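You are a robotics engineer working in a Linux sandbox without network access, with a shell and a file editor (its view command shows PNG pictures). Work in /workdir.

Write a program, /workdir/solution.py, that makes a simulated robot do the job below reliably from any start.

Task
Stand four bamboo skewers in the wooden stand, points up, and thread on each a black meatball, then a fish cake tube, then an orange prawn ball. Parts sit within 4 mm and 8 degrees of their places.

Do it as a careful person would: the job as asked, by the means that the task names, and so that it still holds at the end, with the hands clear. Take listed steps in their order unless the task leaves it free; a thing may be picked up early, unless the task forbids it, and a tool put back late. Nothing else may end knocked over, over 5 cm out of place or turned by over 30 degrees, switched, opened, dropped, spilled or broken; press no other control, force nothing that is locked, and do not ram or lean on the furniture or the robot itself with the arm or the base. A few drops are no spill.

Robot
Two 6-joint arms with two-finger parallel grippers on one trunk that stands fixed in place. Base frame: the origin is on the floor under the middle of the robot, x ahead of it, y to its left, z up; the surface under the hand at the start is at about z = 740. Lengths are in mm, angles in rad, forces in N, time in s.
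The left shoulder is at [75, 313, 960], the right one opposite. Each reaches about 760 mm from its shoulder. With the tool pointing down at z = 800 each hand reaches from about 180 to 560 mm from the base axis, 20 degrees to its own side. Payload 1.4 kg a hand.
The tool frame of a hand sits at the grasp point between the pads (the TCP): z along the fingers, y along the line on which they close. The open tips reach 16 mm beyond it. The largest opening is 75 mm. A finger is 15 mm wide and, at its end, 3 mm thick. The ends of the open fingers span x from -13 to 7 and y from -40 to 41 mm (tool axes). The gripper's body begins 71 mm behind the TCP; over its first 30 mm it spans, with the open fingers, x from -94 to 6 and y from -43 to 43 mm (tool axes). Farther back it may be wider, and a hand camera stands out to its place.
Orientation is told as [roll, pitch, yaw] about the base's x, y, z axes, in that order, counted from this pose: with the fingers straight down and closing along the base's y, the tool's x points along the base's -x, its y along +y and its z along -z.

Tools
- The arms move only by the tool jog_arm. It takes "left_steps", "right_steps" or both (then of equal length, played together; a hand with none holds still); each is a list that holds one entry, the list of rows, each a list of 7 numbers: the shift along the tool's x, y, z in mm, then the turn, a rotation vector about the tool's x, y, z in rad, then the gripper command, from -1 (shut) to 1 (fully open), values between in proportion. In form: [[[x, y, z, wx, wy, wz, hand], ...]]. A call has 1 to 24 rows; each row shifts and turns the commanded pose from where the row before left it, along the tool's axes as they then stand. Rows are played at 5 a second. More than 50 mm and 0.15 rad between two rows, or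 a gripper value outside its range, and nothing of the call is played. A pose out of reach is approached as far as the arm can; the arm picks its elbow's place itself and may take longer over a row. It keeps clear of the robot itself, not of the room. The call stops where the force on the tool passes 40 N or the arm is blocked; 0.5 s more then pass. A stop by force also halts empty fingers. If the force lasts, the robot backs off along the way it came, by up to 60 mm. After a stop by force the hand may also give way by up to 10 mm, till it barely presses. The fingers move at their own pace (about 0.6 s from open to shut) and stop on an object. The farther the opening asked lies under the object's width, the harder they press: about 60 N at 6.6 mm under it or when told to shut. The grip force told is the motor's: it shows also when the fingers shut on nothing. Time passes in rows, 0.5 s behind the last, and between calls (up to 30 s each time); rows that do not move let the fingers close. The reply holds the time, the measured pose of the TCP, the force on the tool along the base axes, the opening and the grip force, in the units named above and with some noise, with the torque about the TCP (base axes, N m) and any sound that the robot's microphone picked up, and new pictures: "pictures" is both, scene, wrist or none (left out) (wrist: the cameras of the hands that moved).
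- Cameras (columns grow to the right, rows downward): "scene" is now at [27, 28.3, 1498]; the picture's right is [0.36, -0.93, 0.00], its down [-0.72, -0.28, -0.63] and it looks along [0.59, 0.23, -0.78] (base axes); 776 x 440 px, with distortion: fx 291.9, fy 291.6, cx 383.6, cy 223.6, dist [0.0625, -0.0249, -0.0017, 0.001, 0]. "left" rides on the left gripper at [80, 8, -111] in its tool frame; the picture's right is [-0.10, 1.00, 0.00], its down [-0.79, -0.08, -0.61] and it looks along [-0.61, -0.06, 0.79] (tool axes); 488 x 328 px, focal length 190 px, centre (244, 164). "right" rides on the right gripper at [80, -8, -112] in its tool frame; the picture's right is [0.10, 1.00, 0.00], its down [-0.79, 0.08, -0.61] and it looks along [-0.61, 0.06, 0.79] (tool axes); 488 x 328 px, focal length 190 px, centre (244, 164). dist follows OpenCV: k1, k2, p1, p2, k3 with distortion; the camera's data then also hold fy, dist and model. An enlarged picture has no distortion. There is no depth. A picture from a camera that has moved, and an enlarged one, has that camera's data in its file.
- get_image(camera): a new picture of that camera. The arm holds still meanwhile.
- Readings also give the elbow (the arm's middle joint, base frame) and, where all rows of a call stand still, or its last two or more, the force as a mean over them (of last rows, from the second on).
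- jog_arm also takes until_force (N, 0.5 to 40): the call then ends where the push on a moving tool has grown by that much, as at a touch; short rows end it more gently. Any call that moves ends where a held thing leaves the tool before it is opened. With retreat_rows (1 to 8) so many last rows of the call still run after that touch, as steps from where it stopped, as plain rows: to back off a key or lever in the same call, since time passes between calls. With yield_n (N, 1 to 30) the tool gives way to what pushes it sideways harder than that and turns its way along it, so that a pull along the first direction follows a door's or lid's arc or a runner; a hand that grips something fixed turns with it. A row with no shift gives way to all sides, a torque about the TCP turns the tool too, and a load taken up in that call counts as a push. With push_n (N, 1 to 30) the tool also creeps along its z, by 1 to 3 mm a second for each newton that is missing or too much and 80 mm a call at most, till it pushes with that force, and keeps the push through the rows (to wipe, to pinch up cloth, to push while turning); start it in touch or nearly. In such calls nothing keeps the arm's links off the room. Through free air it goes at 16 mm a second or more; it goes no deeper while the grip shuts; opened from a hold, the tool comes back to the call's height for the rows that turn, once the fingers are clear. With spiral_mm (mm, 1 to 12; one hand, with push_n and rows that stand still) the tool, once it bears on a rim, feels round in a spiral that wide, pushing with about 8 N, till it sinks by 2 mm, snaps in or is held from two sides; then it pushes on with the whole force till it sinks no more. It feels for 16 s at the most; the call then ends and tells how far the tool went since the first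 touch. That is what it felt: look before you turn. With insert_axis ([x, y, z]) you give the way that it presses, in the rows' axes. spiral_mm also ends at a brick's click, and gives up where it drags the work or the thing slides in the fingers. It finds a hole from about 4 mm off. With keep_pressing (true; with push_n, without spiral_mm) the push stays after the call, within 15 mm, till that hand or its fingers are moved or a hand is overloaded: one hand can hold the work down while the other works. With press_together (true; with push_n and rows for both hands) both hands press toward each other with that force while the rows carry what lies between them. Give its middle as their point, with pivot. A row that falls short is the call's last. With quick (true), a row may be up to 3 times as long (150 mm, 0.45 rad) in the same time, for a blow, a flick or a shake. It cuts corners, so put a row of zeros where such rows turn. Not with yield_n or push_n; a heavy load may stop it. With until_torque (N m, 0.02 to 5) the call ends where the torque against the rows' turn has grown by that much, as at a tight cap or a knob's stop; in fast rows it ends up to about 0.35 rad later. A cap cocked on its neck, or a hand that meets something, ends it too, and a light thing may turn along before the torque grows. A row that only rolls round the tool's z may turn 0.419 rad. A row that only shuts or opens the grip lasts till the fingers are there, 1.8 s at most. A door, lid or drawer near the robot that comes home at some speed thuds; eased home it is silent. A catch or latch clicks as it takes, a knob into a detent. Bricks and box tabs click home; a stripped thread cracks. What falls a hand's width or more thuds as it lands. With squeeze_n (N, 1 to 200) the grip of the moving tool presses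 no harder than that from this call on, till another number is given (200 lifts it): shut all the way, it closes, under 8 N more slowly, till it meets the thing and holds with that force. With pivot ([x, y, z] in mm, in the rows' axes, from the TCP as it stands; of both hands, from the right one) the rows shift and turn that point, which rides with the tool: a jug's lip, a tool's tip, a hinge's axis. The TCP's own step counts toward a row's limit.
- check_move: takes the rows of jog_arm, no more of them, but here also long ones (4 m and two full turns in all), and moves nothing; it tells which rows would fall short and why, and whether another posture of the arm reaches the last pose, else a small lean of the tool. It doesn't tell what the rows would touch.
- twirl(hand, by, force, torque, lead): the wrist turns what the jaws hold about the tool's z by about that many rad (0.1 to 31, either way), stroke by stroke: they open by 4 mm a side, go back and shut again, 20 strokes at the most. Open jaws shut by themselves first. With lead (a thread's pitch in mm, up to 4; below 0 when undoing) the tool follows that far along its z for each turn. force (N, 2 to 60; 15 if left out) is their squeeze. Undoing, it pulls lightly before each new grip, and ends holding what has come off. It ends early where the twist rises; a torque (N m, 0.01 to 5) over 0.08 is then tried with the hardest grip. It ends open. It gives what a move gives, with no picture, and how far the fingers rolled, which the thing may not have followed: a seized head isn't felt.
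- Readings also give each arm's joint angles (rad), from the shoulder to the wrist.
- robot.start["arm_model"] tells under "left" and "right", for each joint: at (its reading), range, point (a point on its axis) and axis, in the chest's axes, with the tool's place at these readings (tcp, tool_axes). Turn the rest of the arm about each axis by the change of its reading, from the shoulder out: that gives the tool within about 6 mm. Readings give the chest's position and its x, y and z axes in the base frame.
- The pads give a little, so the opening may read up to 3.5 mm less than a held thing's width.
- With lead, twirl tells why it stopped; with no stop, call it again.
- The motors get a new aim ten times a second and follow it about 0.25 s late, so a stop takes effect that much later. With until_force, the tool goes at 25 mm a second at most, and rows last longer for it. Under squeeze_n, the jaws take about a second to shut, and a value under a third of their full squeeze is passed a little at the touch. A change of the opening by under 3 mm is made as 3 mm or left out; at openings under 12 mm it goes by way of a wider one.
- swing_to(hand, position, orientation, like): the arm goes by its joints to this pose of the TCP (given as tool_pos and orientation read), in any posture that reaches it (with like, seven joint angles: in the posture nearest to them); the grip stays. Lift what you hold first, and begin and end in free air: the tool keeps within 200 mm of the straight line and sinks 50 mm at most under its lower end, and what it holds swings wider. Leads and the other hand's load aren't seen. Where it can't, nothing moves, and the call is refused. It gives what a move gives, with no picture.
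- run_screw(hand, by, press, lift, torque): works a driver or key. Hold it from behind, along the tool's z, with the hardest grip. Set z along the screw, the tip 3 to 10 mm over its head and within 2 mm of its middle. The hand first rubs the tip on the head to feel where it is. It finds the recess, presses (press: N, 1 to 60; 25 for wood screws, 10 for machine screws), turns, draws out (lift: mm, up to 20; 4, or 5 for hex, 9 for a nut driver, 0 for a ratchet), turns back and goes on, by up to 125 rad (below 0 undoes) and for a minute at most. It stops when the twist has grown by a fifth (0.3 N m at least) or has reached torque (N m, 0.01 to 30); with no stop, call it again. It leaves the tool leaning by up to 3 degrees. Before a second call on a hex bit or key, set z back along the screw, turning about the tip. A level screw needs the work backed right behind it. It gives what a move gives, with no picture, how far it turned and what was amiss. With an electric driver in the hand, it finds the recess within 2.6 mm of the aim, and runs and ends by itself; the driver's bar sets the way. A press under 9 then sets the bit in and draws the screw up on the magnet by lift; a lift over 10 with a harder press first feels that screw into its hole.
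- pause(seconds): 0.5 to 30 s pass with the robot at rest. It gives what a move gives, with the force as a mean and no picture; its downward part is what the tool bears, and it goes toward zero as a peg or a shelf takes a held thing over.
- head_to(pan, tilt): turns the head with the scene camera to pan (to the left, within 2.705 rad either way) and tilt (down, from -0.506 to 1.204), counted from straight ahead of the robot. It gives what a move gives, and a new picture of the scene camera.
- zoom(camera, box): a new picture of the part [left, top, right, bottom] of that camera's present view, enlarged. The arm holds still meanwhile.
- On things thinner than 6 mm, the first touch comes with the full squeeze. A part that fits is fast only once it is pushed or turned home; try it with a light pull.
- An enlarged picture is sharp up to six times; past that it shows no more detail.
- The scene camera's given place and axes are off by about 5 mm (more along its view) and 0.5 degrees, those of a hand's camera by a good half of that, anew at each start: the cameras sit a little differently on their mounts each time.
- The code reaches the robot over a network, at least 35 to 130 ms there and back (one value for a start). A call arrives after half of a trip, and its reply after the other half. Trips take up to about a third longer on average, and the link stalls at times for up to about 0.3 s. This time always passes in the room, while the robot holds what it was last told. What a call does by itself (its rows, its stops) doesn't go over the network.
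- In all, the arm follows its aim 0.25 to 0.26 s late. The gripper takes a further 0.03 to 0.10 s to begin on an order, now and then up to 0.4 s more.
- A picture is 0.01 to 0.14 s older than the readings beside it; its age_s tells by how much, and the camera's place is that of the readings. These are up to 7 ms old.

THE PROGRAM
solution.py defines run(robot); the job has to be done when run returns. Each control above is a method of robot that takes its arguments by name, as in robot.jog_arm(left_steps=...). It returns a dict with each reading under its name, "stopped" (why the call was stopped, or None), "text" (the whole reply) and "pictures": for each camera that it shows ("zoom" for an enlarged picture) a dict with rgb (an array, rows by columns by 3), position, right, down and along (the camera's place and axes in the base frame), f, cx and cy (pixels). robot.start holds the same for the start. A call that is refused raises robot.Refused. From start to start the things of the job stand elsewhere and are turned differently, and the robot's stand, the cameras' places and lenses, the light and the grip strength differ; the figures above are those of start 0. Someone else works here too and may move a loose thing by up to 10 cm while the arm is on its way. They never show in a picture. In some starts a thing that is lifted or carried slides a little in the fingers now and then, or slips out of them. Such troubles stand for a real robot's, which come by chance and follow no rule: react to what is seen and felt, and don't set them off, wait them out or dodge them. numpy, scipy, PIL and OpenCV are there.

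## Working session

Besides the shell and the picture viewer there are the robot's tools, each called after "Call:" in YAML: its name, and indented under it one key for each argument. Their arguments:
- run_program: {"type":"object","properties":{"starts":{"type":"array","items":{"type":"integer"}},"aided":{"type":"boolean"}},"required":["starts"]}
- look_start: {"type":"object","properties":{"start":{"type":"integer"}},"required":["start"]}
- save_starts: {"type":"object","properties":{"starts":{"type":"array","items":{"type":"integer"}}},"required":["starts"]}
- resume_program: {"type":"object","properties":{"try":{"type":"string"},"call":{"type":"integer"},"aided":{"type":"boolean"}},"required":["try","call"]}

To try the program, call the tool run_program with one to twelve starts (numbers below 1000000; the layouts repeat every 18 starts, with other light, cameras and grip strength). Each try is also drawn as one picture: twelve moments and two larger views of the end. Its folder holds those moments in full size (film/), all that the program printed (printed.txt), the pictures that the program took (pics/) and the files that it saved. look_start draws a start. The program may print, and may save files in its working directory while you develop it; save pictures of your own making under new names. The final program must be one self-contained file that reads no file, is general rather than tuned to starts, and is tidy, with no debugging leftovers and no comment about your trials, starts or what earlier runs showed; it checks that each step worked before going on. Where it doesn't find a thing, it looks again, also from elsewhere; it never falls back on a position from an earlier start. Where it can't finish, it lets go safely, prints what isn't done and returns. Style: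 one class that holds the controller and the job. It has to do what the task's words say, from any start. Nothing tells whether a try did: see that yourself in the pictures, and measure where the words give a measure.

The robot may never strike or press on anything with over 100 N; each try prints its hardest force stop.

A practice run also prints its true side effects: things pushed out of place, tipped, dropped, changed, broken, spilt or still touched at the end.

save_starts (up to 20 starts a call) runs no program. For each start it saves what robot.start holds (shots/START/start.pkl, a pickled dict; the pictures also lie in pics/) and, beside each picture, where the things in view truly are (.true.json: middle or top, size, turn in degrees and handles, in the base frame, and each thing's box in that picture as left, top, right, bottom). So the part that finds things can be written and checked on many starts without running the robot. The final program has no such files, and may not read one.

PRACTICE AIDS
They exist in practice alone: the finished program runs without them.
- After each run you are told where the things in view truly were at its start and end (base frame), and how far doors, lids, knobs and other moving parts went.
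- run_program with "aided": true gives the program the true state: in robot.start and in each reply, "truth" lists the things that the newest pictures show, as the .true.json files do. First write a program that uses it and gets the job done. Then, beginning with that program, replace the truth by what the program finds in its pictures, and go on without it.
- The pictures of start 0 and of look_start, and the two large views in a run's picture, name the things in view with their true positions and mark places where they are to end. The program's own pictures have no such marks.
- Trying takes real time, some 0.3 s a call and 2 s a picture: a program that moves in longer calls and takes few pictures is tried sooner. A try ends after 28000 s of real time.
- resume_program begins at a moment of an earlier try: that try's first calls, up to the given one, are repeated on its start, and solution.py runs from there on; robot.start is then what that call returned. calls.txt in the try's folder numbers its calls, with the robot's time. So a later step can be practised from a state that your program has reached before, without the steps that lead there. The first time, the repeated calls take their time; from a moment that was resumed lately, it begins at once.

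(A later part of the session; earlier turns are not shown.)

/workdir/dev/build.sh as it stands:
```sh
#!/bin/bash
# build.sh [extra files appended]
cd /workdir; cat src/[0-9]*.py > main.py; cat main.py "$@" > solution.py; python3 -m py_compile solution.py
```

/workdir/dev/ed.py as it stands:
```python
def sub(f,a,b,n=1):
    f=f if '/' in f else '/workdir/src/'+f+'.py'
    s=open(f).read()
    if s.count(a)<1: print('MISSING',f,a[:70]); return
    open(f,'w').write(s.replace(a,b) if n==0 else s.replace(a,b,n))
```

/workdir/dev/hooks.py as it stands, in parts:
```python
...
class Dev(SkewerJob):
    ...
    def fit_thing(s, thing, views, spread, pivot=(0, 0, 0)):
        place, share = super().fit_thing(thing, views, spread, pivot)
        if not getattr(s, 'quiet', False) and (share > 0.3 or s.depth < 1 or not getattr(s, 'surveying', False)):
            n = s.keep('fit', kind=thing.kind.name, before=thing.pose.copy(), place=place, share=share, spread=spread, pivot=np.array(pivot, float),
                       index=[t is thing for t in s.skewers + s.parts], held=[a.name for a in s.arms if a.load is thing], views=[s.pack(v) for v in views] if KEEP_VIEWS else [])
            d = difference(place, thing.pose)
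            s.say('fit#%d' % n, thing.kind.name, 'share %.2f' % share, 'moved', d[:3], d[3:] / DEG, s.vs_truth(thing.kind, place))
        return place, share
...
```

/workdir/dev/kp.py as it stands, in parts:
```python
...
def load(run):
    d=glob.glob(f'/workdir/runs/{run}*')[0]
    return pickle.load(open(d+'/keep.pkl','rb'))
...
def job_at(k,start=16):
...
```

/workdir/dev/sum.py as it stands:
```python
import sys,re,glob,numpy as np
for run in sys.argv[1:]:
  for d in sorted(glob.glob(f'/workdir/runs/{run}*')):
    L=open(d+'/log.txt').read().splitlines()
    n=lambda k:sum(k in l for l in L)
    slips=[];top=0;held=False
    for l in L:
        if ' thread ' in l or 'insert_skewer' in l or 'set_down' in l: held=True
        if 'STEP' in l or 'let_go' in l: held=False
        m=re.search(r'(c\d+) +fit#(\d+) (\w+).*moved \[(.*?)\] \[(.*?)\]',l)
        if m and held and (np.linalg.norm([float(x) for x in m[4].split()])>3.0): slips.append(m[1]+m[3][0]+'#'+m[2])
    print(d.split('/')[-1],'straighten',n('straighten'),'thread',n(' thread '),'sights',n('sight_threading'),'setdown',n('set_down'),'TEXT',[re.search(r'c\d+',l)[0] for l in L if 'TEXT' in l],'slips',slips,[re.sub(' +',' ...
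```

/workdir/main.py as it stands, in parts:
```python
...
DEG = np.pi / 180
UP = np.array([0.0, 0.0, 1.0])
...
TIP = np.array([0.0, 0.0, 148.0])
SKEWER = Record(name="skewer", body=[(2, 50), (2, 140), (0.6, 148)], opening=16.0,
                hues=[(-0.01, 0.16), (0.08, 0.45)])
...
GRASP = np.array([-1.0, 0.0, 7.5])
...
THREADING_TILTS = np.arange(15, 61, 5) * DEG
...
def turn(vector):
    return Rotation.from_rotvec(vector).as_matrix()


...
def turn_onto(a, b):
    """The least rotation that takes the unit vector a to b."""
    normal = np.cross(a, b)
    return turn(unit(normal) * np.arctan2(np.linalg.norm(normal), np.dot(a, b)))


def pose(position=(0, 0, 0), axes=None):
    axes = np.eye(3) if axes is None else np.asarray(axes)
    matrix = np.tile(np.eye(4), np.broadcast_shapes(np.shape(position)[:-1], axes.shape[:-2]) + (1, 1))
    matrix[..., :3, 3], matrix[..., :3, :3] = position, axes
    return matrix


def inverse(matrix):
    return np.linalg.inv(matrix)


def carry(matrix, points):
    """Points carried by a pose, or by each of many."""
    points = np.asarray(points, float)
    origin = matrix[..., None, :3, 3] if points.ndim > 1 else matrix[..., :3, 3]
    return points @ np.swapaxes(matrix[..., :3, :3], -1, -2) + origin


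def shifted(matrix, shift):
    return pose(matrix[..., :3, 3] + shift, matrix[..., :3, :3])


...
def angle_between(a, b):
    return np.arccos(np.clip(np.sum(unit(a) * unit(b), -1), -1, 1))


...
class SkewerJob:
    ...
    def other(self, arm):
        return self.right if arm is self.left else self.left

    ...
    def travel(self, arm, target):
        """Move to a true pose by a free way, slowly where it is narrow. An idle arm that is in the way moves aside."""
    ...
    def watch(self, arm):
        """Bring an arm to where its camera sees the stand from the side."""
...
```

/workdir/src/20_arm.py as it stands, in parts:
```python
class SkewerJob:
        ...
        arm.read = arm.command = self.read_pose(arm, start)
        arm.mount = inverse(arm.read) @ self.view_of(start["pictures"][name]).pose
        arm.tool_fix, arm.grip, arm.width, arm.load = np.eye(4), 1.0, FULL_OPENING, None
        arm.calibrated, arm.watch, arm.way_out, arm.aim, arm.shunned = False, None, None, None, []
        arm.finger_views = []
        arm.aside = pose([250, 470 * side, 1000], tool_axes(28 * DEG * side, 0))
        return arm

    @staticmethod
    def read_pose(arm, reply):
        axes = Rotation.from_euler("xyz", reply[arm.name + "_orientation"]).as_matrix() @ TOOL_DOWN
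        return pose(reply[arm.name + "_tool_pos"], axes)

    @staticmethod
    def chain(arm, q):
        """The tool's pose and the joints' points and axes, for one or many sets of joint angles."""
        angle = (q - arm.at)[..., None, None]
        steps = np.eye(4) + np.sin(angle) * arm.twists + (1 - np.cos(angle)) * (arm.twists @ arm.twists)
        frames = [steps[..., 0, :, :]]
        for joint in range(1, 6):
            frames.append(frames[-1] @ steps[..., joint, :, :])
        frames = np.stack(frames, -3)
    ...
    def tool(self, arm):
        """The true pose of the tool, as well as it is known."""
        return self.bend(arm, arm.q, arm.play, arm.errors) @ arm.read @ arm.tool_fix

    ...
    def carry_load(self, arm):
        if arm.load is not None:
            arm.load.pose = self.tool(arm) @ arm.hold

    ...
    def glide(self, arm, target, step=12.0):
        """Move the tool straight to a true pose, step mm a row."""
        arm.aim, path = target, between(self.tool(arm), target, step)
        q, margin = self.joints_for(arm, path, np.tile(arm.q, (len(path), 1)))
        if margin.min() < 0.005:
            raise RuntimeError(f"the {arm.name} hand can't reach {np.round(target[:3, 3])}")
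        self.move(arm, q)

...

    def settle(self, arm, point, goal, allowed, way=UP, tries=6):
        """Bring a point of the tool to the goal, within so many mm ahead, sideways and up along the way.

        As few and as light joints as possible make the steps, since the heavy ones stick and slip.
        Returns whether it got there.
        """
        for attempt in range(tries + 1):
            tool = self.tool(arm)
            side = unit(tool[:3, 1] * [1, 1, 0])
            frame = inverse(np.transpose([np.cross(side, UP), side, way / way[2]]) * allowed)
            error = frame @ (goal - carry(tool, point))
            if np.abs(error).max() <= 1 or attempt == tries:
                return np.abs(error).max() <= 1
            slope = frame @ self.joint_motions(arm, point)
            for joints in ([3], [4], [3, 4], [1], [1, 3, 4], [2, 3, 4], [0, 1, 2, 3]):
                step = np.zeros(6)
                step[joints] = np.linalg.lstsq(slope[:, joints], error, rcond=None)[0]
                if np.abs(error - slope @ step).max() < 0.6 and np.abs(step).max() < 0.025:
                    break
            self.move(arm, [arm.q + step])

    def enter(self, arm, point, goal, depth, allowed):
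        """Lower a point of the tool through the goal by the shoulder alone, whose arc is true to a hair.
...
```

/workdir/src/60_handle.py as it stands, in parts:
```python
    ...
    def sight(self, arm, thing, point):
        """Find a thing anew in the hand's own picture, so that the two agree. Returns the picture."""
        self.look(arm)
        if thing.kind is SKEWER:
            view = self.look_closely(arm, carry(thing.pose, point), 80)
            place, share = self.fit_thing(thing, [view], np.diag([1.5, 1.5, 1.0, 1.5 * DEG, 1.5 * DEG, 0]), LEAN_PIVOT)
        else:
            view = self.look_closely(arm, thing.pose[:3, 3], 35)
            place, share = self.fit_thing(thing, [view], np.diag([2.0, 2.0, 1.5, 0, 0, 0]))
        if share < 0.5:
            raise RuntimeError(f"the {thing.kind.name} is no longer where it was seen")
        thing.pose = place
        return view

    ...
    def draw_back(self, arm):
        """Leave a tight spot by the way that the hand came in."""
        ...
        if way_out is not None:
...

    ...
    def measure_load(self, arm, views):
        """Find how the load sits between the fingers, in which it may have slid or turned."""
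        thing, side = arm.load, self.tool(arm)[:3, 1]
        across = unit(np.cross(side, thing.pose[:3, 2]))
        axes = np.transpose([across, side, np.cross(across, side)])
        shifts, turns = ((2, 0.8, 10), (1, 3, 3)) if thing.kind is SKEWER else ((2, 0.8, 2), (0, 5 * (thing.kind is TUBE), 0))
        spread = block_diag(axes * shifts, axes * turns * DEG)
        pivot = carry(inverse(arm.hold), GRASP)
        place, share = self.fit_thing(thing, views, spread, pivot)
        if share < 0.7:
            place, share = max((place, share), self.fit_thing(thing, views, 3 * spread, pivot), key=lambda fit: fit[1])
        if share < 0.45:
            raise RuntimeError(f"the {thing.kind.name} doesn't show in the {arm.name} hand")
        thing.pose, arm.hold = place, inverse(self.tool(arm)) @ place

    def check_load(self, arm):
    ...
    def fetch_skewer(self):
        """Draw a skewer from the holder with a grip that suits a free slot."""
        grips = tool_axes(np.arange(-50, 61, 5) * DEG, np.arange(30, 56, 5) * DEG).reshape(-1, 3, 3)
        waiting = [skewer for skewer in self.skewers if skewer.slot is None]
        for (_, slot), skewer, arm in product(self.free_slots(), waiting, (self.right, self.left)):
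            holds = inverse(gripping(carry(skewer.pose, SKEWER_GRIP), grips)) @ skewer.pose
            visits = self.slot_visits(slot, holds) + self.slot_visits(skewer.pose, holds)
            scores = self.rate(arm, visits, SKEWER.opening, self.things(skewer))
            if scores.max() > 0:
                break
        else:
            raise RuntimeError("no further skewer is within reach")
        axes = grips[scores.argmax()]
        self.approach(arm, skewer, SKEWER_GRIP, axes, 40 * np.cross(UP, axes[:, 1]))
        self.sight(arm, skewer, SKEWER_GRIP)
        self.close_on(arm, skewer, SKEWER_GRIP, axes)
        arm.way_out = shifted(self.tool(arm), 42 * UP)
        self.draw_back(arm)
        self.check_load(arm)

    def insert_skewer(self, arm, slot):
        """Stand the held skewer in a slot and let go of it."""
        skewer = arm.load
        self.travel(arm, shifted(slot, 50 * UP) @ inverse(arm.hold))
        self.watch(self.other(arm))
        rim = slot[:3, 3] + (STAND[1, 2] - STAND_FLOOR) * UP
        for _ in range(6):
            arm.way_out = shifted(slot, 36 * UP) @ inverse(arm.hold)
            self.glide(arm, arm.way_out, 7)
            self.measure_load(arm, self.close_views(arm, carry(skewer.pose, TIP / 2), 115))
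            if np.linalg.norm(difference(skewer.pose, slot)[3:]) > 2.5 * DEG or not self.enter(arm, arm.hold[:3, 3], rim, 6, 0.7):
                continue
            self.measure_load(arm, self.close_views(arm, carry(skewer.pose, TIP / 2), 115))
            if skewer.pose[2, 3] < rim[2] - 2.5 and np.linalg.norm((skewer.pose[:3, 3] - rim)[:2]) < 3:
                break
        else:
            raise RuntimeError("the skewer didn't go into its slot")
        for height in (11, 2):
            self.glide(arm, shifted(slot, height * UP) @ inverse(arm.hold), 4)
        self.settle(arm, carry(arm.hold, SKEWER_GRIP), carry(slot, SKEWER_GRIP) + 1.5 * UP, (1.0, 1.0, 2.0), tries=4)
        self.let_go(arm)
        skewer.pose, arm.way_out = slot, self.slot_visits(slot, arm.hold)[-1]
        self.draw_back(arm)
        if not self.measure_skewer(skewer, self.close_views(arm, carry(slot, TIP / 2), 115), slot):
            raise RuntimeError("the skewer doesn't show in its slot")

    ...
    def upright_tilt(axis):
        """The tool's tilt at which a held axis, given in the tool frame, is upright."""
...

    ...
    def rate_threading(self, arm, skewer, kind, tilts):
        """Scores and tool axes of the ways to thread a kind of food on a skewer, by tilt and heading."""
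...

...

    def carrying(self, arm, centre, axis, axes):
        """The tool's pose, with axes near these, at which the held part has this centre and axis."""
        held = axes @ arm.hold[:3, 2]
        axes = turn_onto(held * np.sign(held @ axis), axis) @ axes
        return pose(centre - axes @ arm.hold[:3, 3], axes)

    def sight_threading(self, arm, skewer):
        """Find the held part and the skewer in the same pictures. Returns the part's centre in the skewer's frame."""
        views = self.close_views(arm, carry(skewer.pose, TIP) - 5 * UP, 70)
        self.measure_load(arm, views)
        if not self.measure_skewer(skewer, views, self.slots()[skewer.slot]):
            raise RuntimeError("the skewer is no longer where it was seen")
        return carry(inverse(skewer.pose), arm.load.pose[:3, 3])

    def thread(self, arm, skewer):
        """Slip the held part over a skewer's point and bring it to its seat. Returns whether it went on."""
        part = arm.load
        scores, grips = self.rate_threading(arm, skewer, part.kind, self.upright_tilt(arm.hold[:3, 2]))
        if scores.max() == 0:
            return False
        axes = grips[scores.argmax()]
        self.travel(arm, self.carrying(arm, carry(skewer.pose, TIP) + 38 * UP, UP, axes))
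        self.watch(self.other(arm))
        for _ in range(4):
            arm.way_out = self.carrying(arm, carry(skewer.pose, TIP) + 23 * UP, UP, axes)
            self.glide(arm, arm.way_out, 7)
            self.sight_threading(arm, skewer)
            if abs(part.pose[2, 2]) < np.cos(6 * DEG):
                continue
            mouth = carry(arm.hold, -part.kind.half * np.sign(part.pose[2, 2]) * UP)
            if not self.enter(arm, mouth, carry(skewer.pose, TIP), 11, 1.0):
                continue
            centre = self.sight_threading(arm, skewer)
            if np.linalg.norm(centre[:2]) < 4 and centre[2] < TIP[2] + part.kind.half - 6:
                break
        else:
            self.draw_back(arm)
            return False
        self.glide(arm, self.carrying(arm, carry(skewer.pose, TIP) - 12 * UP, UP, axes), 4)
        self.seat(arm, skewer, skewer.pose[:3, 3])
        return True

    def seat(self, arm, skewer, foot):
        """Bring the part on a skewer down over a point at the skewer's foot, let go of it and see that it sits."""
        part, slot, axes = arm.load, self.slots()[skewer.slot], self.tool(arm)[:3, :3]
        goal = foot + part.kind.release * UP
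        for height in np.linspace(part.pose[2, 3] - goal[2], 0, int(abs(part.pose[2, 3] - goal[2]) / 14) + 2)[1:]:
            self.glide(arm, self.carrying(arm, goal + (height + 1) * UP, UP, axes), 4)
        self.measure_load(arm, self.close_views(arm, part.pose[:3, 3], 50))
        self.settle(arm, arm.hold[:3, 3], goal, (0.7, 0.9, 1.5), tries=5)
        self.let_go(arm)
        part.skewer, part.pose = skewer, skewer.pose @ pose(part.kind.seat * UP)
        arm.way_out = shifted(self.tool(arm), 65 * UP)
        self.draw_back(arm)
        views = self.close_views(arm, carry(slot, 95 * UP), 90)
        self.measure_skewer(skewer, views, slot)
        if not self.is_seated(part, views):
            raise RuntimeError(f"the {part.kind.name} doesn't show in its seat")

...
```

View /tmp/m.png

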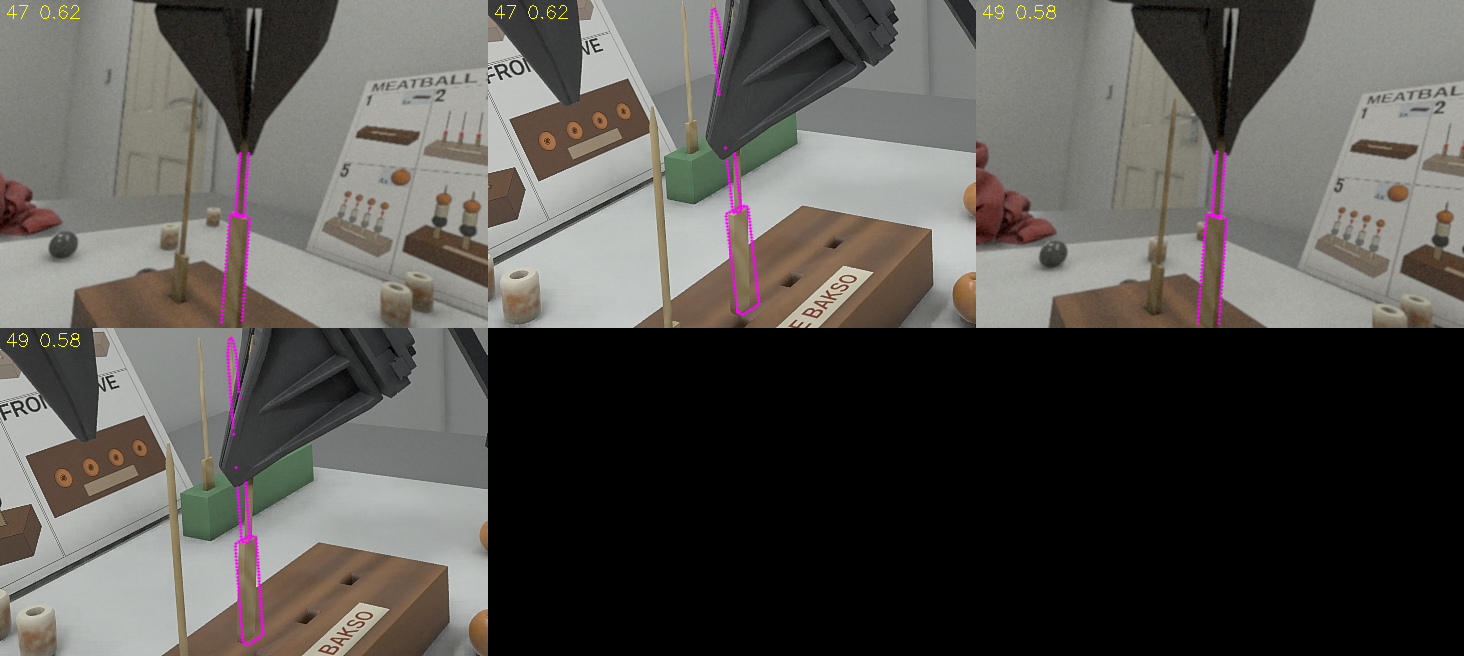

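```bash
cd /workdir && python3 - <<'E'
import sys,re; sys.path.insert(0,'dev')
from ed import sub
sub('src/60_handle.py','''        pivot = carry(inverse(arm.hold), GRASP)
        place, share = self.fit_thing(thing, views, spread, pivot)
        if share < 0.7:
            place, share = max((place, share), self.fit_thing(thing, views, 3 * spread, pivot), key=lambda fit: fit[1])
        if share < 0.45:
            raise RuntimeError(f"the {thing.kind.name} doesn't show in the {arm.name} hand")
        thing.pose, arm.hold = place, inverse(self.tool(arm)) @ place
''','''        pivot, best, most = carry(inverse(arm.hold), GRASP), None, 0.45
        for turned, wider in ((0, 1), (0, 3), (0, 2), (5, 2), (-5, 2), (10, 2), (-10, 2), (15, 2), (-15, 2)):
            turning = pose(GRASP, turn([0, turned * turns[1] * DEG, 0])) @ pose(-GRASP)
            thing.pose = self.tool(arm) @ turning @ arm.hold
            place, share = self.fit_thing(thing, views, wider * spread, pivot)
            if share - 0.04 * (wider - 1) - 0.005 * abs(turned) > most:
                best, most = place, share
            if most > 0.75:
                break
        if best is not None:
            arm.hold = inverse(self.tool(arm)) @ best
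        self.carry_load(arm)
        if best is None:
            raise RuntimeError(f"the {thing.kind.name} doesn't show in the {arm.name} hand")
''')
sub('src/60_handle.py','np.diag([1.5, 1.5, 1.0, 1.5 * DEG, 1.5 * DEG, 0])','np.diag([1.5, 1.5, 1.0, 0.8 * DEG, 0.8 * DEG, 0])')
E
dev/build.sh dev/hooks.py
cat > dev/reload.py <<'E'
import sys; sys.path.insert(0,'/workdir/dev')
from kp import *
def redo(run,K,n,verbose=True):
    k=K[n];j,thing,views=job_at(k,int(run.split('start')[1]));arm=next(a for a in j.arms if a.load is thing)
    try: j.measure_load(arm,views)
    except RuntimeError as e: return None
    name='bamboo' if thing.kind is SKEWER else thing.kind.name
    def err(place):
        p=carry(place,TIP/2 if thing.kind is SKEWER else np.zeros(3))
        q,t=min([(carry(k['W'],t['centre']),t) for t in k['truth'] if name in t['name'] and 'centre' in t],key=lambda c:np.linalg.norm(c[0]-p))
        return np.linalg.norm(p-q),np.arccos(abs(place[2,2]))/DEG,min(t['tilt'],180-t['tilt'])
    return np.array(err(k['place'])),np.array(err(thing.pose)),k['share'],np.linalg.norm(thing.pose[:3,3]-k['place'][:3,3]),angle_between(thing.pose[:3,2],k['place'][:3,2])/DEG
if __name__=='__main__':
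  for d in sorted(sum([glob.glob(f'/workdir/runs/{r}*') for r in sys.argv[1:]],[])):
    run=d.split('/')[-1];K=load(run);cnt=0
    for n,k in enumerate(K):
        if k['tag']=='fit' and k['held'] and k['share']<0.76 and not (K[n-1]['call']==k['call'] and K[n-1].get('held')):
            r=redo(run,K,n);cnt+=1
            if r is None or r[3]>1 or r[4]>4: print(run,n,k['kind'],r)
    print(run,cnt)
E
python3 dev/reload.py 031 028_start2 030_start3
```

```text
028_start26 6
028_start28 6
028_start29 162 meatball (array([0.41, 2.22, 2.  ]), array([1.21, 2.22, 2.  ]), np.float64(0.7435897435897436), np.float64(1.0940802996594063), np.float64(0.0005923755723713514))
028_start29 7
030_start37 21 skewer (array([6.48, 1.93, 1.  ]), array([12.47,  2.07,  1.  ]), np.float64(0.7289719626168224), np.float64(12.554973118076013), np.float64(0.32331690207349456))
030_start37 5
030_start38 19
030_start39 44 skewer (array([3.37, 2.8 , 1.  ]), array([0.79, 0.79, 1.  ]), np.float64(0.6640316205533597), np.float64(1.6397894809580236), np.float64(3.477324828061287))
030_start39 4
031_start46 46 skewer (array([3.61, 2.83, 2.  ]), array([1.39, 2.29, 2.  ]), np.float64(0.6398467432950191), np.float64(4.097495956792352), np.float64(5.086643654753598))
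031_start46 49 skewer (array([3.83, 0.73, 5.  ]), array([0.53, 4.74, 5.  ]), np.float64(0.5836431226765799), np.float64(3.653424685083102), np.float64(5.369585130826249))
031_start46 9
031_start47 257 fish cake tube (array([ 2.73,  6.01, 27.  ]), array([ 0.64, 26.47, 27.  ]), np.float64(0.6666666666666666), np.float64(2.636467785276634), np.float64(20.885165976303572))
031_start47 7
031_start48 60 skewer (array([3.02, 2.12, 3.  ]), array([0.88, 2.4 , 3.  ]), np.float64(0.6417322834645669), np.float64(3.6314188957468043), np.float64(4.515486239229692))
031_start48 197 fish cake tube (array([ 2.5 ,  3.17, 50.  ]), array([ 1.89, 49.68, 50.  ]), np.float64(0.5846153846153846), np.float64(0.6408713631258093), np.float64(52.363369054820694))
031_start48 201 fish cake tube (array([ 2.01,  1.69, 54.  ]), array([ 2.12, 52.67, 54.  ]), np.float64(0.4393939393939394), np.float64(0.723413437377253), np.float64(50.98101702132166))
031_start48 205 fish cake tube (array([10.64,  2.16, 63.  ]), array([ 7.09, 23.54, 63.  ]), np.float64(0.5384615384615384), np.float64(3.578750465417977), np.float64(21.39020688933748))
031_start48 209 fish cake tube None
031_start48 223 fish cake tube None
031_start48 237 fish cake tube (array([11.71,  3.4 , 53.  ]), array([ 3.69, 54.03, 53.  ]), np.float64(0.4166666666666667), np.float64(8.203483447855497), np.float64(50.63695700222936))
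031_start48 241 fish cake tube (array([12.54,  0.33, 47.  ]), array([ 1.04, 46.42, 47.  ]), np.float64(0.48360655737704916), np.float64(11.833333962966037), np.float64(46.09483660845753))
031_start48 255 fish cake tube (array([ 5.79,  6.15, 20.  ]), array([ 3.86, 20.52, 20.  ]), np.float64(0.4626865671641791), np.float64(3.3278691201379793), np.float64(14.375886943114251))
031_start48 11
031_start49 6
031_start50 1
031_start51 6
```

```bash
cd /workdir && grep -B14 -A32 'fit#21 ' runs/030_start37*/log.txt | grep -v 'drive\|settle\|= True' | cut -c1-190; python3 dev/kp.py 030_start37 21 23 25
```

```text
  86.0 c64     glide right P[ 657.5 -240.8  854.3] z[ 0.53  0.63 -0.57]
  89.2 c66     look#19 right True [2.57 8.97 2.91] [-0.29 -0.03  0.07]
  89.2 c67     fit#20 skewer share 0.66 moved [-2.3   1.89 -0.52] [-0.17  0.33 -0.  ] est-true [-0.8  3.9 -0.7] tilt 1.4/0.0
  97.3 c73     opening right 0.0 (15.0,) -> 3.0 17.2 
  97.3 c73    glide right P[ 657.4 -238.4  893.9] z[ 0.53  0.61 -0.59] 8
  99.5 c75    fit#21 skewer share 0.73 moved [ 3.58  3.95 -0.5 ] [ 2.02 -2.06 -4.82] est-true [ 0.8  6.  -2.2] tilt 1.9/1.0
  99.5 c75   STEP
  99.5 c75   insert_skewer right P[474.6 136.8 762. ] z[0. 0. 1.]
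  99.5 c75    travel right P[471.1 131.5 904.9] z[ 0.47  0.64 -0.61]
 104.8 c76    watch left
 104.8 c76    glide right P[471.1 131.5 890.9] z[ 0.47  0.64 -0.61] 7
 107.0 c78    look#22 right True [-0.69 -1.61 -0.35] [-0.13 -0.16 -0.01]
 107.0 c80    fit#23 skewer share 0.79 moved [0.08 0.49 1.05] [-1.26  1.28 -0.38] est-true [-0.1  0.2 -4.7] tilt 1.8/2.0
 107.0 c80    enter right [68.75  0.09 61.34] [474.64 136.8  787.5 ] 6 0.70
 110.6 c83    look#24 right True [-0.23 -0.42 -0.01] [ 0.01 -0.06 -0.07]
 110.6 c85    fit#25 skewer share 0.86 moved [-0.19 -0.27  1.46] [-0.15  0.15  0.44] est-true [ 0.2 -0.2 -3.3] tilt 2.5/2.0
 110.6 c85    glide right P[469.  129.  863.2] z[ 0.48  0.66 -0.58] 4
 112.7 c86    glide right P[469.  129.  854.2] z[ 0.48  0.66 -0.58] 4
 114.3 c87    let_go right
 115.5 c88     opening right 16.0 () -> 15.9 0.0 
 115.5 c88    glide right P[445.3  96.8 852.2] z[ 0.48  0.66 -0.58] 8
 118.3 c90    look#26 right True [-0.35 -0.02 -2.02] [-0.08 -0.01 -0.11]
 118.3 c92    fit#27 skewer share 0.98 moved [-0.16  0.19 -0.03] [ 0.06  2.3  -0.04] est-true [ 0.8  0.1 -0.1] tilt 2.3/2.0
 118.3 c92   STEP
 118.3 c92   fetch_skewer
 118.3 c92    watch left
```

View /tmp/m.png

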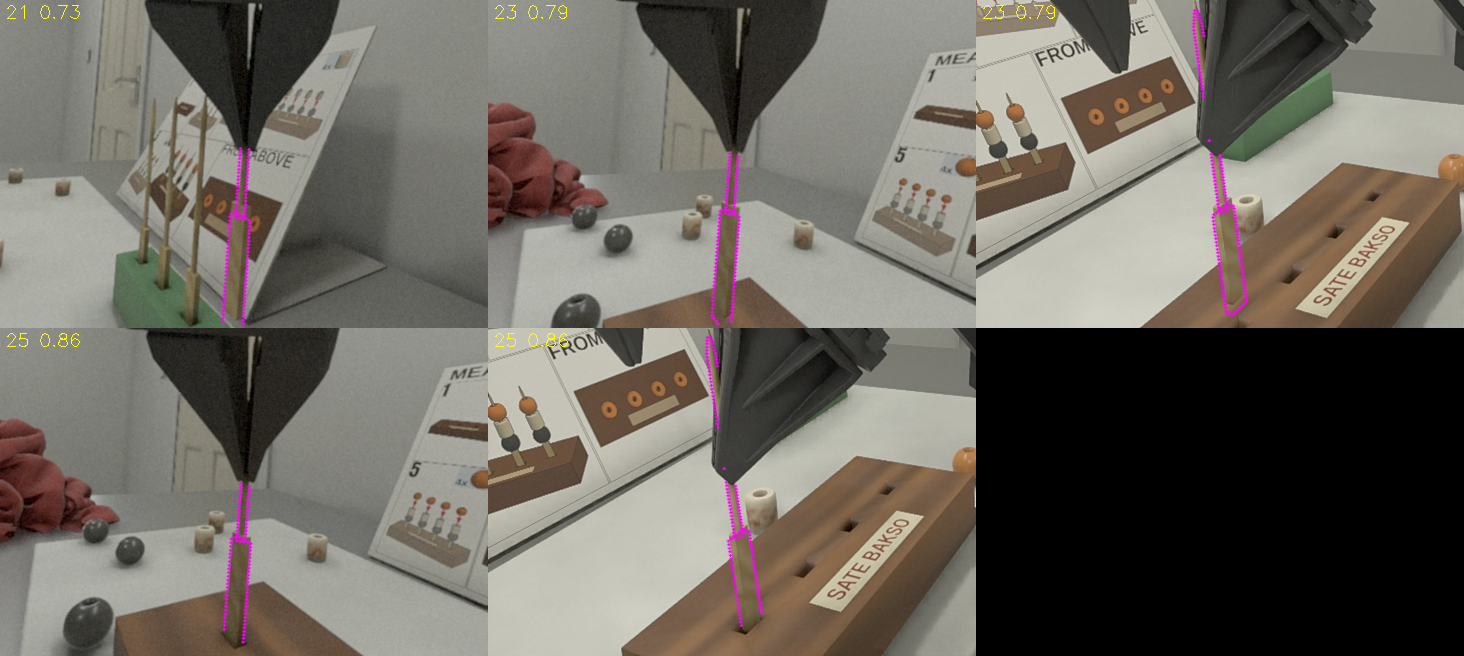

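```bash
cd /workdir && python3 - <<'E'
import sys,re; sys.path.insert(0,'dev')
from ed import sub
s=open('src/60_handle.py').read()
a=s.index('    def thread(self, arm, skewer):'); b=s.index('    def seat(self')
s=s[:a]+'''    def thread(self, arm, skewer):
        """Slip the held part over a skewer's point and bring it to its seat. Returns whether it went on."""
        part, misses = arm.load, 0
        for _ in range(6):
            tilt = self.upright_tilt(arm.hold[:3, 2])
            scores, grips = self.rate_threading(arm, skewer, part.kind, tilt)
            if scores.max() == 0 or np.abs(THREADING_TILTS - tilt).min() > 8 * DEG or misses == 2:
                break
            axes = grips[scores.argmax()]
            self.travel(arm, self.carrying(arm, carry(skewer.pose, TIP) + 38 * UP, axes))
            self.watch(self.other(arm))
            self.glide(arm, self.carrying(arm, carry(skewer.pose, TIP) + 28 * UP, axes), 7)
            arm.way_out = self.tool(arm)
            self.sight_threading(arm, skewer)
            mouth = carry(arm.hold, -part.kind.half * np.sign(part.pose[2, 2]) * UP)
            if abs(part.pose[2, 2]) > np.cos(6 * DEG) and self.enter(arm, mouth, carry(skewer.pose, TIP), 11, 1.0):
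                centre = self.sight_threading(arm, skewer)
                if np.linalg.norm(centre[:2]) < 4 and centre[2] < TIP[2] + part.kind.half - 6:
                    self.glide(arm, self.carrying(arm, carry(skewer.pose, TIP) - 12 * UP, axes), 4)
                    self.seat(arm, skewer, skewer.pose[:3, 3])
                    return True
                misses += 1
            self.draw_back(arm)
        return False

'''+s[b:]
open('src/60_handle.py','w').write(s)
sub('src/60_handle.py','''    def carrying(self, arm, centre, axis, axes):
        """The tool's pose, with axes near these, at which the held part has this centre and axis."""
        held = axes @ arm.hold[:3, 2]
        axes = turn_onto(held * np.sign(held @ axis), axis) @ axes
''','''    @staticmethod
    def carrying(arm, centre, axes):
        """The tool's pose, with axes near these, at which the held part is upright and has this centre."""
        held = axes @ arm.hold[:3, 2]
        axes = turn_onto(held * np.sign(held[2]), UP) @ axes
''')
sub('src/60_handle.py','(height + 1) * UP, UP, axes)','(height + 1) * UP, axes)')
sub('src/60_handle.py','carry(skewer.pose, TIP) - 5 * UP, 70)','carry(skewer.pose, TIP), 70)')
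sub('src/60_handle.py','''            arm.way_out = shifted(slot, 36 * UP) @ inverse(arm.hold)
            self.glide(arm, arm.way_out, 7)
''','''            self.draw_back(arm)
            self.glide(arm, shifted(slot, 41 * UP) @ inverse(arm.hold), 7)
            arm.way_out = self.tool(arm)
''')
sub('src/20_arm.py','way=UP, tries=6','way=UP, tries=9')
E
dev/build.sh dev/hooks.py
```

```text
(no output)
```

Call:
run_program:
  starts: [52,53,54,55,56,57]
  aided: true

```text
start 52: the program ran to its end; ended at 927 s after 768 calls; force stops 0; side effects: none; picture: runs/032_start52/film.png
truly, at the start (base frame, mm): bamboo skewer middle [662.0, -220.0, 834.0], turned -90.0 degrees; pierced meatball middle [337.0, 19.0, 753.0], turned -147.0 degrees; fish cake tube middle [555.0, -177.0, 763.0], turned -66.0 degrees; pierced prawn ball middle [440.0, -324.0, 762.0], turned 122.0 degrees; bamboo skewer middle [662.0, -260.0, 834.0], turned -90.0 degrees; pierced meatball middle [341.0, 63.0, 752.0], turned 85.0 degrees; fish cake tube middle [555.0, 297.0, 763.0], turned 42.0 degrees; pierced prawn ball middle [373.0, -233.0, 752.0], turned -170.0 degrees; bamboo skewer middle [662.0, -300.0, 834.0], turned -90.0 degrees; pierced meatball middle [356.0, 141.0, 752.0], turned -178.0 degrees; fish cake tube middle [613.0, -50.0, 763.0], turned -3.0 degrees; pierced prawn ball middle [329.0, -340.0, 753.0], turned 125.0 degrees; bamboo skewer middle [662.0, -340.0, 834.0], turned -90.0 degrees; pierced meatball middle [413.0, 246.0, 762.0], turned 77.0 degrees; fish cake tube middle [695.0, 222.0, 763.0], turned 136.0 degrees; pierced prawn ball middle [343.0, -130.0, 752.0], turned 10.0 degrees
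truly, at the end (base frame, mm): bamboo skewer middle [477.0, -115.0, 836.0], turned -90.0 degrees; pierced meatball middle [477.0, -115.0, 824.0], turned 164.0 degrees; fish cake tube middle [478.0, -15.0, 849.0], turned -110.0 degrees; pierced prawn ball middle [478.0, -15.0, 875.0], turned 136.0 degrees; bamboo skewer middle [477.0, -65.0, 836.0], turned -90.0 degrees; pierced meatball middle [477.0, -65.0, 824.0], turned 120.0 degrees; fish cake tube middle [478.0, 34.0, 849.0], turned 9.0 degrees; pierced prawn ball middle [478.0, -114.0, 875.0], turned -147.0 degrees; bamboo skewer middle [477.0, -15.0, 836.0], turned -91.0 degrees; pierced meatball middle [477.0, -15.0, 824.0], turned -148.0 degrees; fish cake tube middle [477.0, -65.0, 849.0], turned -57.0 degrees; pierced prawn ball middle [478.0, 35.0, 875.0], turned -54.0 degrees; bamboo skewer middle [477.0, 35.0, 836.0], turned -90.0 degrees; pierced meatball middle [477.0, 35.0, 824.0], turned 54.0 degrees; fish cake tube middle [478.0, -116.0, 849.0], turned 138.0 degrees; pierced prawn ball middle [476.0, -65.0, 875.0], turned -4.0 degrees
Looking again, as the right arm finds no free way to [341. -22. 802.].
All four skewers stand in the stand, each with a meatball, a tube and a prawn ball.
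WORST 1.5 mm 0 deg clock 927 calls 767 pics 367 cpu 79

start 53: the program ran to its end; ended at 935 s after 794 calls; force stops 0; side effects: none; picture: runs/032_start53/film.png
truly, at the start (base frame, mm): bamboo skewer middle [662.0, -120.0, 834.0], turned -90.0 degrees; pierced meatball middle [355.0, 296.0, 752.0], turned 162.0 degrees; fish cake tube middle [641.0, -7.0, 763.0], turned 0.0 degrees; pierced prawn ball middle [366.0, -96.0, 753.0], turned -73.0 degrees; bamboo skewer middle [662.0, -160.0, 834.0], turned -90.0 degrees; pierced meatball middle [350.0, 112.0, 752.0], turned -123.0 degrees; pierced prawn ball middle [349.0, -225.0, 752.0], turned -97.0 degrees; bamboo skewer middle [662.0, -200.0, 834.0], turned -90.0 degrees; pierced meatball middle [490.0, 334.0, 762.0], turned 104.0 degrees; fish cake tube middle [582.0, 174.0, 763.0], turned -170.0 degrees; pierced prawn ball middle [343.0, -112.0, 752.0], turned 176.0 degrees; bamboo skewer middle [662.0, -240.0, 834.0], turned -90.0 degrees; pierced meatball middle [402.0, 244.0, 762.0], turned -4.0 degrees; pierced prawn ball middle [328.0, -51.0, 753.0], turned 89.0 degrees; skewer stand middle [477.0, 60.0, 769.0], turned -90.0 degrees; white work board middle [552.0, 60.0, 763.0], turned -90.0 degrees
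truly, at the end (base frame, mm): bamboo skewer middle [477.0, -15.0, 836.0], turned -92.0 degrees; pierced meatball middle [478.0, -15.0, 824.0], turned -163.0 degrees; fish cake tube middle [478.0, -15.0, 849.0], turned 46.0 degrees; pierced prawn ball middle [477.0, 84.0, 875.0], turned 133.0 degrees; bamboo skewer middle [477.0, 35.0, 836.0], turned -90.0 degrees; pierced meatball middle [477.0, 35.0, 824.0], turned -85.0 degrees; fish cake tube middle [478.0, 135.0, 849.0], turned -22.0 degrees; pierced prawn ball middle [478.0, -15.0, 875.0], turned -102.0 degrees; bamboo skewer middle [477.0, 85.0, 836.0], turned -91.0 degrees; pierced meatball middle [477.0, 134.0, 824.0], turned 66.0 degrees; fish cake tube middle [477.0, 85.0, 849.0], turned -158.0 degrees; pierced prawn ball middle [476.0, 34.0, 875.0], turned 157.0 degrees; bamboo skewer middle [477.0, 134.0, 836.0], turned -89.0 degrees; pierced meatball middle [477.0, 84.0, 824.0], turned 1.0 degrees; fish cake tube middle [478.0, 36.0, 849.0], turned 169.0 degrees; pierced prawn ball middle [477.0, 135.0, 875.0], turned -156.0 degrees
Looking again, as the fish cake tube is no longer where it was seen.
All four skewers stand in the stand, each with a meatball, a tube and a prawn ball.
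WORST 1.5 mm 1 deg clock 935 calls 793 pics 392 cpu 88

start 54: the program ran to its end; ended at 829 s after 703 calls; force stops 0; side effects: none; picture: runs/032_start54/film.png
truly, at the start (base frame, mm): bamboo skewer middle [662.0, -70.0, 834.0], turned -90.0 degrees; pierced meatball middle [543.0, 436.0, 762.0], turned -56.0 degrees; fish cake tube middle [655.0, 237.0, 763.0], turned -42.0 degrees; pierced prawn ball middle [369.0, -72.0, 752.0], turned -72.0 degrees; bamboo skewer middle [662.0, -110.0, 834.0], turned -90.0 degrees; pierced meatball middle [445.0, 402.0, 762.0], turned -11.0 degrees; fish cake tube middle [554.0, 374.0, 763.0], turned -69.0 degrees; pierced prawn ball middle [363.0, -125.0, 752.0], turned 166.0 degrees; bamboo skewer middle [662.0, -150.0, 834.0], turned -90.0 degrees; pierced meatball middle [308.0, 303.0, 752.0], turned -160.0 degrees; fish cake tube middle [628.0, 182.0, 763.0], turned 49.0 degrees; pierced prawn ball middle [375.0, 99.0, 752.0], turned -7.0 degrees; bamboo skewer middle [662.0, -190.0, 834.0], turned -90.0 degrees; pierced meatball middle [513.0, 306.0, 762.0], turned -142.0 degrees; pierced prawn ball middle [379.0, -19.0, 752.0], turned -126.0 degrees; skewer stand middle [477.0, 110.0, 769.0], turned -90.0 degrees
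truly, at the end (base frame, mm): bamboo skewer middle [477.0, 35.0, 836.0], turned -91.0 degrees; pierced meatball middle [477.0, 184.0, 824.0], turned -111.0 degrees; fish cake tube middle [477.0, 35.0, 849.0], turned -33.0 degrees; pierced prawn ball middle [478.0, 85.0, 875.0], turned -65.0 degrees; bamboo skewer middle [477.0, 85.0, 836.0], turned -90.0 degrees; pierced meatball middle [478.0, 135.0, 824.0], turned -25.0 degrees; fish cake tube middle [478.0, 185.0, 849.0], turned -91.0 degrees; pierced prawn ball middle [476.0, 135.0, 875.0], turned 158.0 degrees; bamboo skewer middle [477.0, 135.0, 836.0], turned -90.0 degrees; pierced meatball middle [477.0, 35.0, 824.0], turned 155.0 degrees; fish cake tube middle [476.0, 85.0, 849.0], turned 69.0 degrees; pierced prawn ball middle [477.0, 35.0, 875.0], turned -31.0 degrees; bamboo skewer middle [477.0, 185.0, 836.0], turned -89.0 degrees; pierced meatball middle [478.0, 85.0, 824.0], turned -134.0 degrees; fish cake tube middle [476.0, 136.0, 849.0], turned 112.0 degrees; pierced prawn ball middle [476.0, 185.0, 875.0], turned -144.0 degrees
All four skewers stand in the stand, each with a meatball, a tube and a prawn ball.
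WORST 1.5 mm 2 deg clock 829 calls 702 pics 325 cpu 66

start 55: the program ran to its end; ended at 770 s after 669 calls; force stops 0; side effects: none; picture: runs/032_start55/film.png
truly, at the start (base frame, mm): bamboo skewer middle [662.0, -120.0, 834.0], turned -90.0 degrees; pierced meatball middle [348.0, 182.0, 752.0], turned -48.0 degrees; fish cake tube middle [654.0, 257.0, 763.0], turned -133.0 degrees; pierced prawn ball middle [365.0, 30.0, 752.0], turned 15.0 degrees; bamboo skewer middle [662.0, -160.0, 834.0], turned -90.0 degrees; pierced meatball middle [471.0, 327.0, 762.0], turned -94.0 degrees; pierced prawn ball middle [460.0, -120.0, 762.0], turned 24.0 degrees; bamboo skewer middle [662.0, -200.0, 834.0], turned -90.0 degrees; pierced meatball middle [426.0, 220.0, 762.0], turned -73.0 degrees; fish cake tube middle [569.0, 2.0, 763.0], turned -171.0 degrees; pierced prawn ball middle [393.0, -113.0, 762.0], turned -76.0 degrees; bamboo skewer middle [662.0, -240.0, 834.0], turned -90.0 degrees; pierced meatball middle [449.0, 400.0, 762.0], turned 172.0 degrees; pierced prawn ball middle [354.0, -202.0, 752.0], turned 120.0 degrees; skewer stand middle [477.0, 60.0, 769.0], turned -90.0 degrees; white work board middle [552.0, 60.0, 763.0], turned -90.0 degrees
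truly, at the end (base frame, mm): bamboo skewer middle [477.0, -16.0, 836.0], turned -92.0 degrees; pierced meatball middle [477.0, -15.0, 824.0], turned -2.0 degrees; fish cake tube middle [477.0, 35.0, 849.0], turned -127.0 degrees; pierced prawn ball middle [477.0, 134.0, 875.0], turned 12.0 degrees; bamboo skewer middle [477.0, 35.0, 836.0], turned -91.0 degrees; pierced meatball middle [478.0, 85.0, 824.0], turned -102.0 degrees; fish cake tube middle [477.0, 135.0, 849.0], turned 156.0 degrees; pierced prawn ball middle [477.0, 85.0, 875.0], turned 19.0 degrees; bamboo skewer middle [477.0, 85.0, 836.0], turned -91.0 degrees; pierced meatball middle [477.0, 135.0, 824.0], turned -83.0 degrees; fish cake tube middle [477.0, -14.0, 849.0], turned -84.0 degrees; pierced prawn ball middle [478.0, 34.0, 875.0], turned -92.0 degrees; bamboo skewer middle [477.0, 135.0, 836.0], turned -90.0 degrees; pierced meatball middle [477.0, 35.0, 824.0], turned 161.0 degrees; fish cake tube middle [477.0, 85.0, 849.0], turned -18.0 degrees; pierced prawn ball middle [477.0, -15.0, 875.0], turned 124.0 degrees
All four skewers stand in the stand, each with a meatball, a tube and a prawn ball.
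WORST 1.4 mm 0 deg clock 770 calls 668 pics 306 cpu 49

start 56: the program ran to its end; ended at 782 s after 665 calls; force stops 0; side effects: none; picture: runs/032_start56/film.png
truly, at the start (base frame, mm): bamboo skewer middle [662.0, -120.0, 834.0], turned -90.0 degrees; pierced meatball middle [445.0, 352.0, 762.0], turned 175.0 degrees; fish cake tube middle [691.0, 28.0, 763.0], turned 139.0 degrees; pierced prawn ball middle [357.0, 30.0, 752.0], turned 140.0 degrees; bamboo skewer middle [662.0, -160.0, 834.0], turned -90.0 degrees; pierced meatball middle [513.0, 363.0, 762.0], turned -65.0 degrees; pierced prawn ball middle [352.0, -32.0, 752.0], turned 121.0 degrees; bamboo skewer middle [662.0, -200.0, 834.0], turned -90.0 degrees; pierced meatball middle [353.0, 280.0, 752.0], turned -171.0 degrees; fish cake tube middle [688.0, 138.0, 763.0], turned -49.0 degrees; pierced prawn ball middle [472.0, -169.0, 762.0], turned -26.0 degrees; bamboo skewer middle [662.0, -240.0, 834.0], turned -90.0 degrees; pierced meatball middle [373.0, 154.0, 752.0], turned -106.0 degrees; fish cake tube middle [676.0, 314.0, 763.0], turned -105.0 degrees; pierced prawn ball middle [395.0, -219.0, 762.0], turned 7.0 degrees; skewer stand middle [477.0, 60.0, 769.0], turned -90.0 degrees
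truly, at the end (base frame, mm): bamboo skewer middle [477.0, -15.0, 836.0], turned -92.0 degrees; pierced meatball middle [477.0, 84.0, 824.0], turned 163.0 degrees; fish cake tube middle [478.0, -15.0, 849.0], turned 159.0 degrees; pierced prawn ball middle [477.0, 134.0, 875.0], turned 160.0 degrees; bamboo skewer middle [477.0, 35.0, 836.0], turned -90.0 degrees; pierced meatball middle [477.0, 135.0, 824.0], turned -106.0 degrees; fish cake tube middle [478.0, 135.0, 849.0], turned -108.0 degrees; pierced prawn ball middle [477.0, -16.0, 875.0], turned 111.0 degrees; bamboo skewer middle [477.0, 84.0, 836.0], turned -90.0 degrees; pierced meatball middle [477.0, 35.0, 824.0], turned -140.0 degrees; fish cake tube middle [479.0, 36.0, 849.0], turned -41.0 degrees; pierced prawn ball middle [477.0, 85.0, 875.0], turned -24.0 degrees; bamboo skewer middle [477.0, 135.0, 836.0], turned -90.0 degrees; pierced meatball middle [477.0, -15.0, 824.0], turned -107.0 degrees; fish cake tube middle [477.0, 86.0, 849.0], turned -111.0 degrees; pierced prawn ball middle [477.0, 34.0, 875.0], turned 8.0 degrees
All four skewers stand in the stand, each with a meatball, a tube and a prawn ball.
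WORST 2.3 mm 2 deg clock 782 calls 664 pics 306 cpu 47

start 57: the program ran to its end; ended at 832 s after 711 calls; force stops 0; side effects: none; picture: runs/032_start57/film.png
truly, at the start (base frame, mm): bamboo skewer middle [662.0, -120.0, 834.0], turned -90.0 degrees; pierced meatball middle [507.0, 398.0, 762.0], turned 172.0 degrees; fish cake tube middle [609.0, 230.0, 763.0], turned -39.0 degrees; pierced prawn ball middle [344.0, -187.0, 752.0], turned -18.0 degrees; bamboo skewer middle [662.0, -160.0, 834.0], turned -90.0 degrees; pierced meatball middle [395.0, 98.0, 762.0], turned 9.0 degrees; pierced prawn ball middle [400.0, -203.0, 762.0], turned 151.0 degrees; bamboo skewer middle [662.0, -200.0, 834.0], turned -90.0 degrees; pierced meatball middle [397.0, 314.0, 762.0], turned -24.0 degrees; fish cake tube middle [609.0, -71.0, 763.0], turned 74.0 degrees; pierced prawn ball middle [352.0, -80.0, 752.0], turned -17.0 degrees; bamboo skewer middle [662.0, -240.0, 834.0], turned -90.0 degrees; pierced meatball middle [501.0, 243.0, 762.0], turned 119.0 degrees; fish cake tube middle [625.0, 361.0, 763.0], turned -114.0 degrees; pierced prawn ball middle [515.0, -122.0, 762.0], turned -36.0 degrees; skewer stand middle [477.0, 60.0, 769.0], turned -90.0 degrees
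truly, at the end (base frame, mm): bamboo skewer middle [477.0, -15.0, 836.0], turned -93.0 degrees; pierced meatball middle [478.0, 35.0, 824.0], turned 162.0 degrees; fish cake tube middle [475.0, 85.0, 849.0], turned -37.0 degrees; pierced prawn ball middle [477.0, -16.0, 875.0], turned -18.0 degrees; bamboo skewer middle [478.0, 35.0, 836.0], turned -90.0 degrees; pierced meatball middle [477.0, 135.0, 824.0], turned 18.0 degrees; fish cake tube middle [475.0, 136.0, 849.0], turned 139.0 degrees; pierced prawn ball middle [477.0, 34.0, 875.0], turned 150.0 degrees; bamboo skewer middle [477.0, 85.0, 836.0], turned -91.0 degrees; pierced meatball middle [476.0, -16.0, 824.0], turned -26.0 degrees; fish cake tube middle [478.0, -15.0, 849.0], turned 97.0 degrees; pierced prawn ball middle [477.0, 135.0, 875.0], turned 25.0 degrees; bamboo skewer middle [477.0, 135.0, 836.0], turned -90.0 degrees; pierced meatball middle [477.0, 84.0, 824.0], turned 123.0 degrees; fish cake tube middle [477.0, 34.0, 849.0], turned -116.0 degrees; pierced prawn ball middle [477.0, 85.0, 875.0], turned -39.0 degrees
Looking again, as the meatball is no longer where it was seen.
All four skewers stand in the stand, each with a meatball, a tube and a prawn ball.
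WORST 2.3 mm 3 deg clock 832 calls 710 pics 323 cpu 54
```

```bash
cd /workdir && python3 dev/sum.py 032; cat > dev/gaps.py <<'E'
import sys,re,glob,numpy as np
# results of each entry
E=[];F=0;N=[]
for d in sorted(sum([glob.glob(f'/workdir/runs/{r}*') for r in sys.argv[1:]],[])):
    L=open(d+'/log.txt').read().splitlines()
    for i,l in enumerate(L):
        if ' enter ' in l:
            ind=len(l[13:])-len(l[13:].lstrip())
            e=next(k for k in range(i+1,len(L)) if re.match(' {%d}= '%(ind+1),L[k][13:]))
            n=sum('drive' in x for x in L[i:e]);N.append(n)
            if 'False' in L[e]: F+=1; print(d[-11:],l[:14],'no line-up',n);continue
            if ' 11 ' in l:
                r=next(x for x in L[e+1:] if re.search(r'= \[',x)); c=[float(x) for x in r.split('[')[1][:-1].split()]
                E.append(c)
                if np.hypot(c[0],c[1])>2.8 or c[2]>154: print(d[-11:],l[:14],c)
E=np.array(E);print(len(E),F,'steps',np.percentile(N,[50,95,100]),'side',np.percentile(np.hypot(E[:,0],E[:,1]),[50,90,99,100]).round(1),'z',np.percentile(E[:,2],[0,50,100]))
E
python3 dev/gaps.py 032; python3 dev/gaps.py 030 031 | tail -1; grep -B12 -A3 'no free way' runs/032_start52*/log.txt | cut -c1-170
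```

```text
032_start52 straighten 0 thread 12 sights 24 setdown 3 TEXT [] slips [] [' 152.4 c109 RAISE the right arm finds no free way to [341. -22. 802.]']
032_start53 straighten 0 thread 12 sights 24 setdown 3 TEXT [] slips ['c290s#100'] [' 698.4 c582 RAISE the fish cake tube is no longer where it was seen']
032_start54 straighten 0 thread 12 sights 24 setdown 1 TEXT [] slips ['c112s#34', 'c204s#64', 'c415f#183', 'c415f#184', 'c415f#185', 'c450f#205', 'c450f#206', 'c450f#207', 'c450f#208', 'c484f#225', 'c484f#227', 'c484f#228', 'c484f#229', 'c484f#230', 'c491f#238', 'c491f#239', 'c491f#240', 'c491f#241'] []
032_start55 straighten 0 thread 12 sights 24 setdown 0 TEXT [] slips ['c106s#32'] []
032_start56 straighten 0 thread 12 sights 24 setdown 0 TEXT [] slips [] []
032_start57 straighten 0 thread 12 sights 24 setdown 0 TEXT ['c257'] slips ['c76s#22', 'c144s#42'] [' 334.0 c286 RAISE the meatball is no longer where it was seen']
72 0 steps [ 4.  9. 11.] side [0.8 1.5 2.1 2.5] z [142.3  149.31 152.84]
146 14 steps [4. 7. 8.] side [ 0.8  1.5  7.1 12.7] z [143.29  149.195 161.6  ]
 141.8 c104     drive right 1 dq [ 3 17 -9 -5  0  0] err [ 1.2 -1.9 -0.1 -2.6 -4.  -6.1] [0.89 0.43 0.98] F [-1.4, 1.7, 1.9] w 39.2 0.0 
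 141.8 c104     = True
 143.1 c105    opening right 28.8 () -> 29.2 0.1 
 144.4 c106    opening right 27.1 () -> 26.4 1.0 
 144.4 c106   glide right P[ 338.4 -334.3  806. ] z[ 0.38  0.32 -0.87] 8
 146.6 c107    drive right 6 dq [  74 -232  -14  211   16   91] err [-6.9  0.7 -2.  -2.7 -4.5 -6.9] [ 0.85 -1.76  0.82] F [-0.4, -1.4, -3.0] w 26.4 1.7 
 146.6 c108   fit#33 prawn ball share 0.85 moved [ 0.01 -0.12  0.24] [0. 0. 0.] est-true [ 1.2 -1.6  0.6] tilt 89.7/82.0
 146.6 c108  STEP
 146.6 c108  set_down right
 146.6 c108   travel right P[341.3 -22.  802. ] z[ 0.44  0.69 -0.57]
 146.6 c108    travel left P[ 250.  470. 1000.] z[ 0.  0. -1.]
 152.4 c109     drive left 17 dq [-1001   464  -567   756   475   297] err [-0.8 -1.9 -2.2  4.7 -3.  -3.1] [-0.42 -0.6   1.06] F [-3.8, -3.2, -3.7] w 75.0 0.0 
 152.4 c109    RAISE the right arm finds no free way to [341. -22. 802.]
 152.4 c109  recover
 152.4 c109  survey
 152.4 c109   travel right P[ 250. -470. 1000.] z[ 0.  0. -1.]
```

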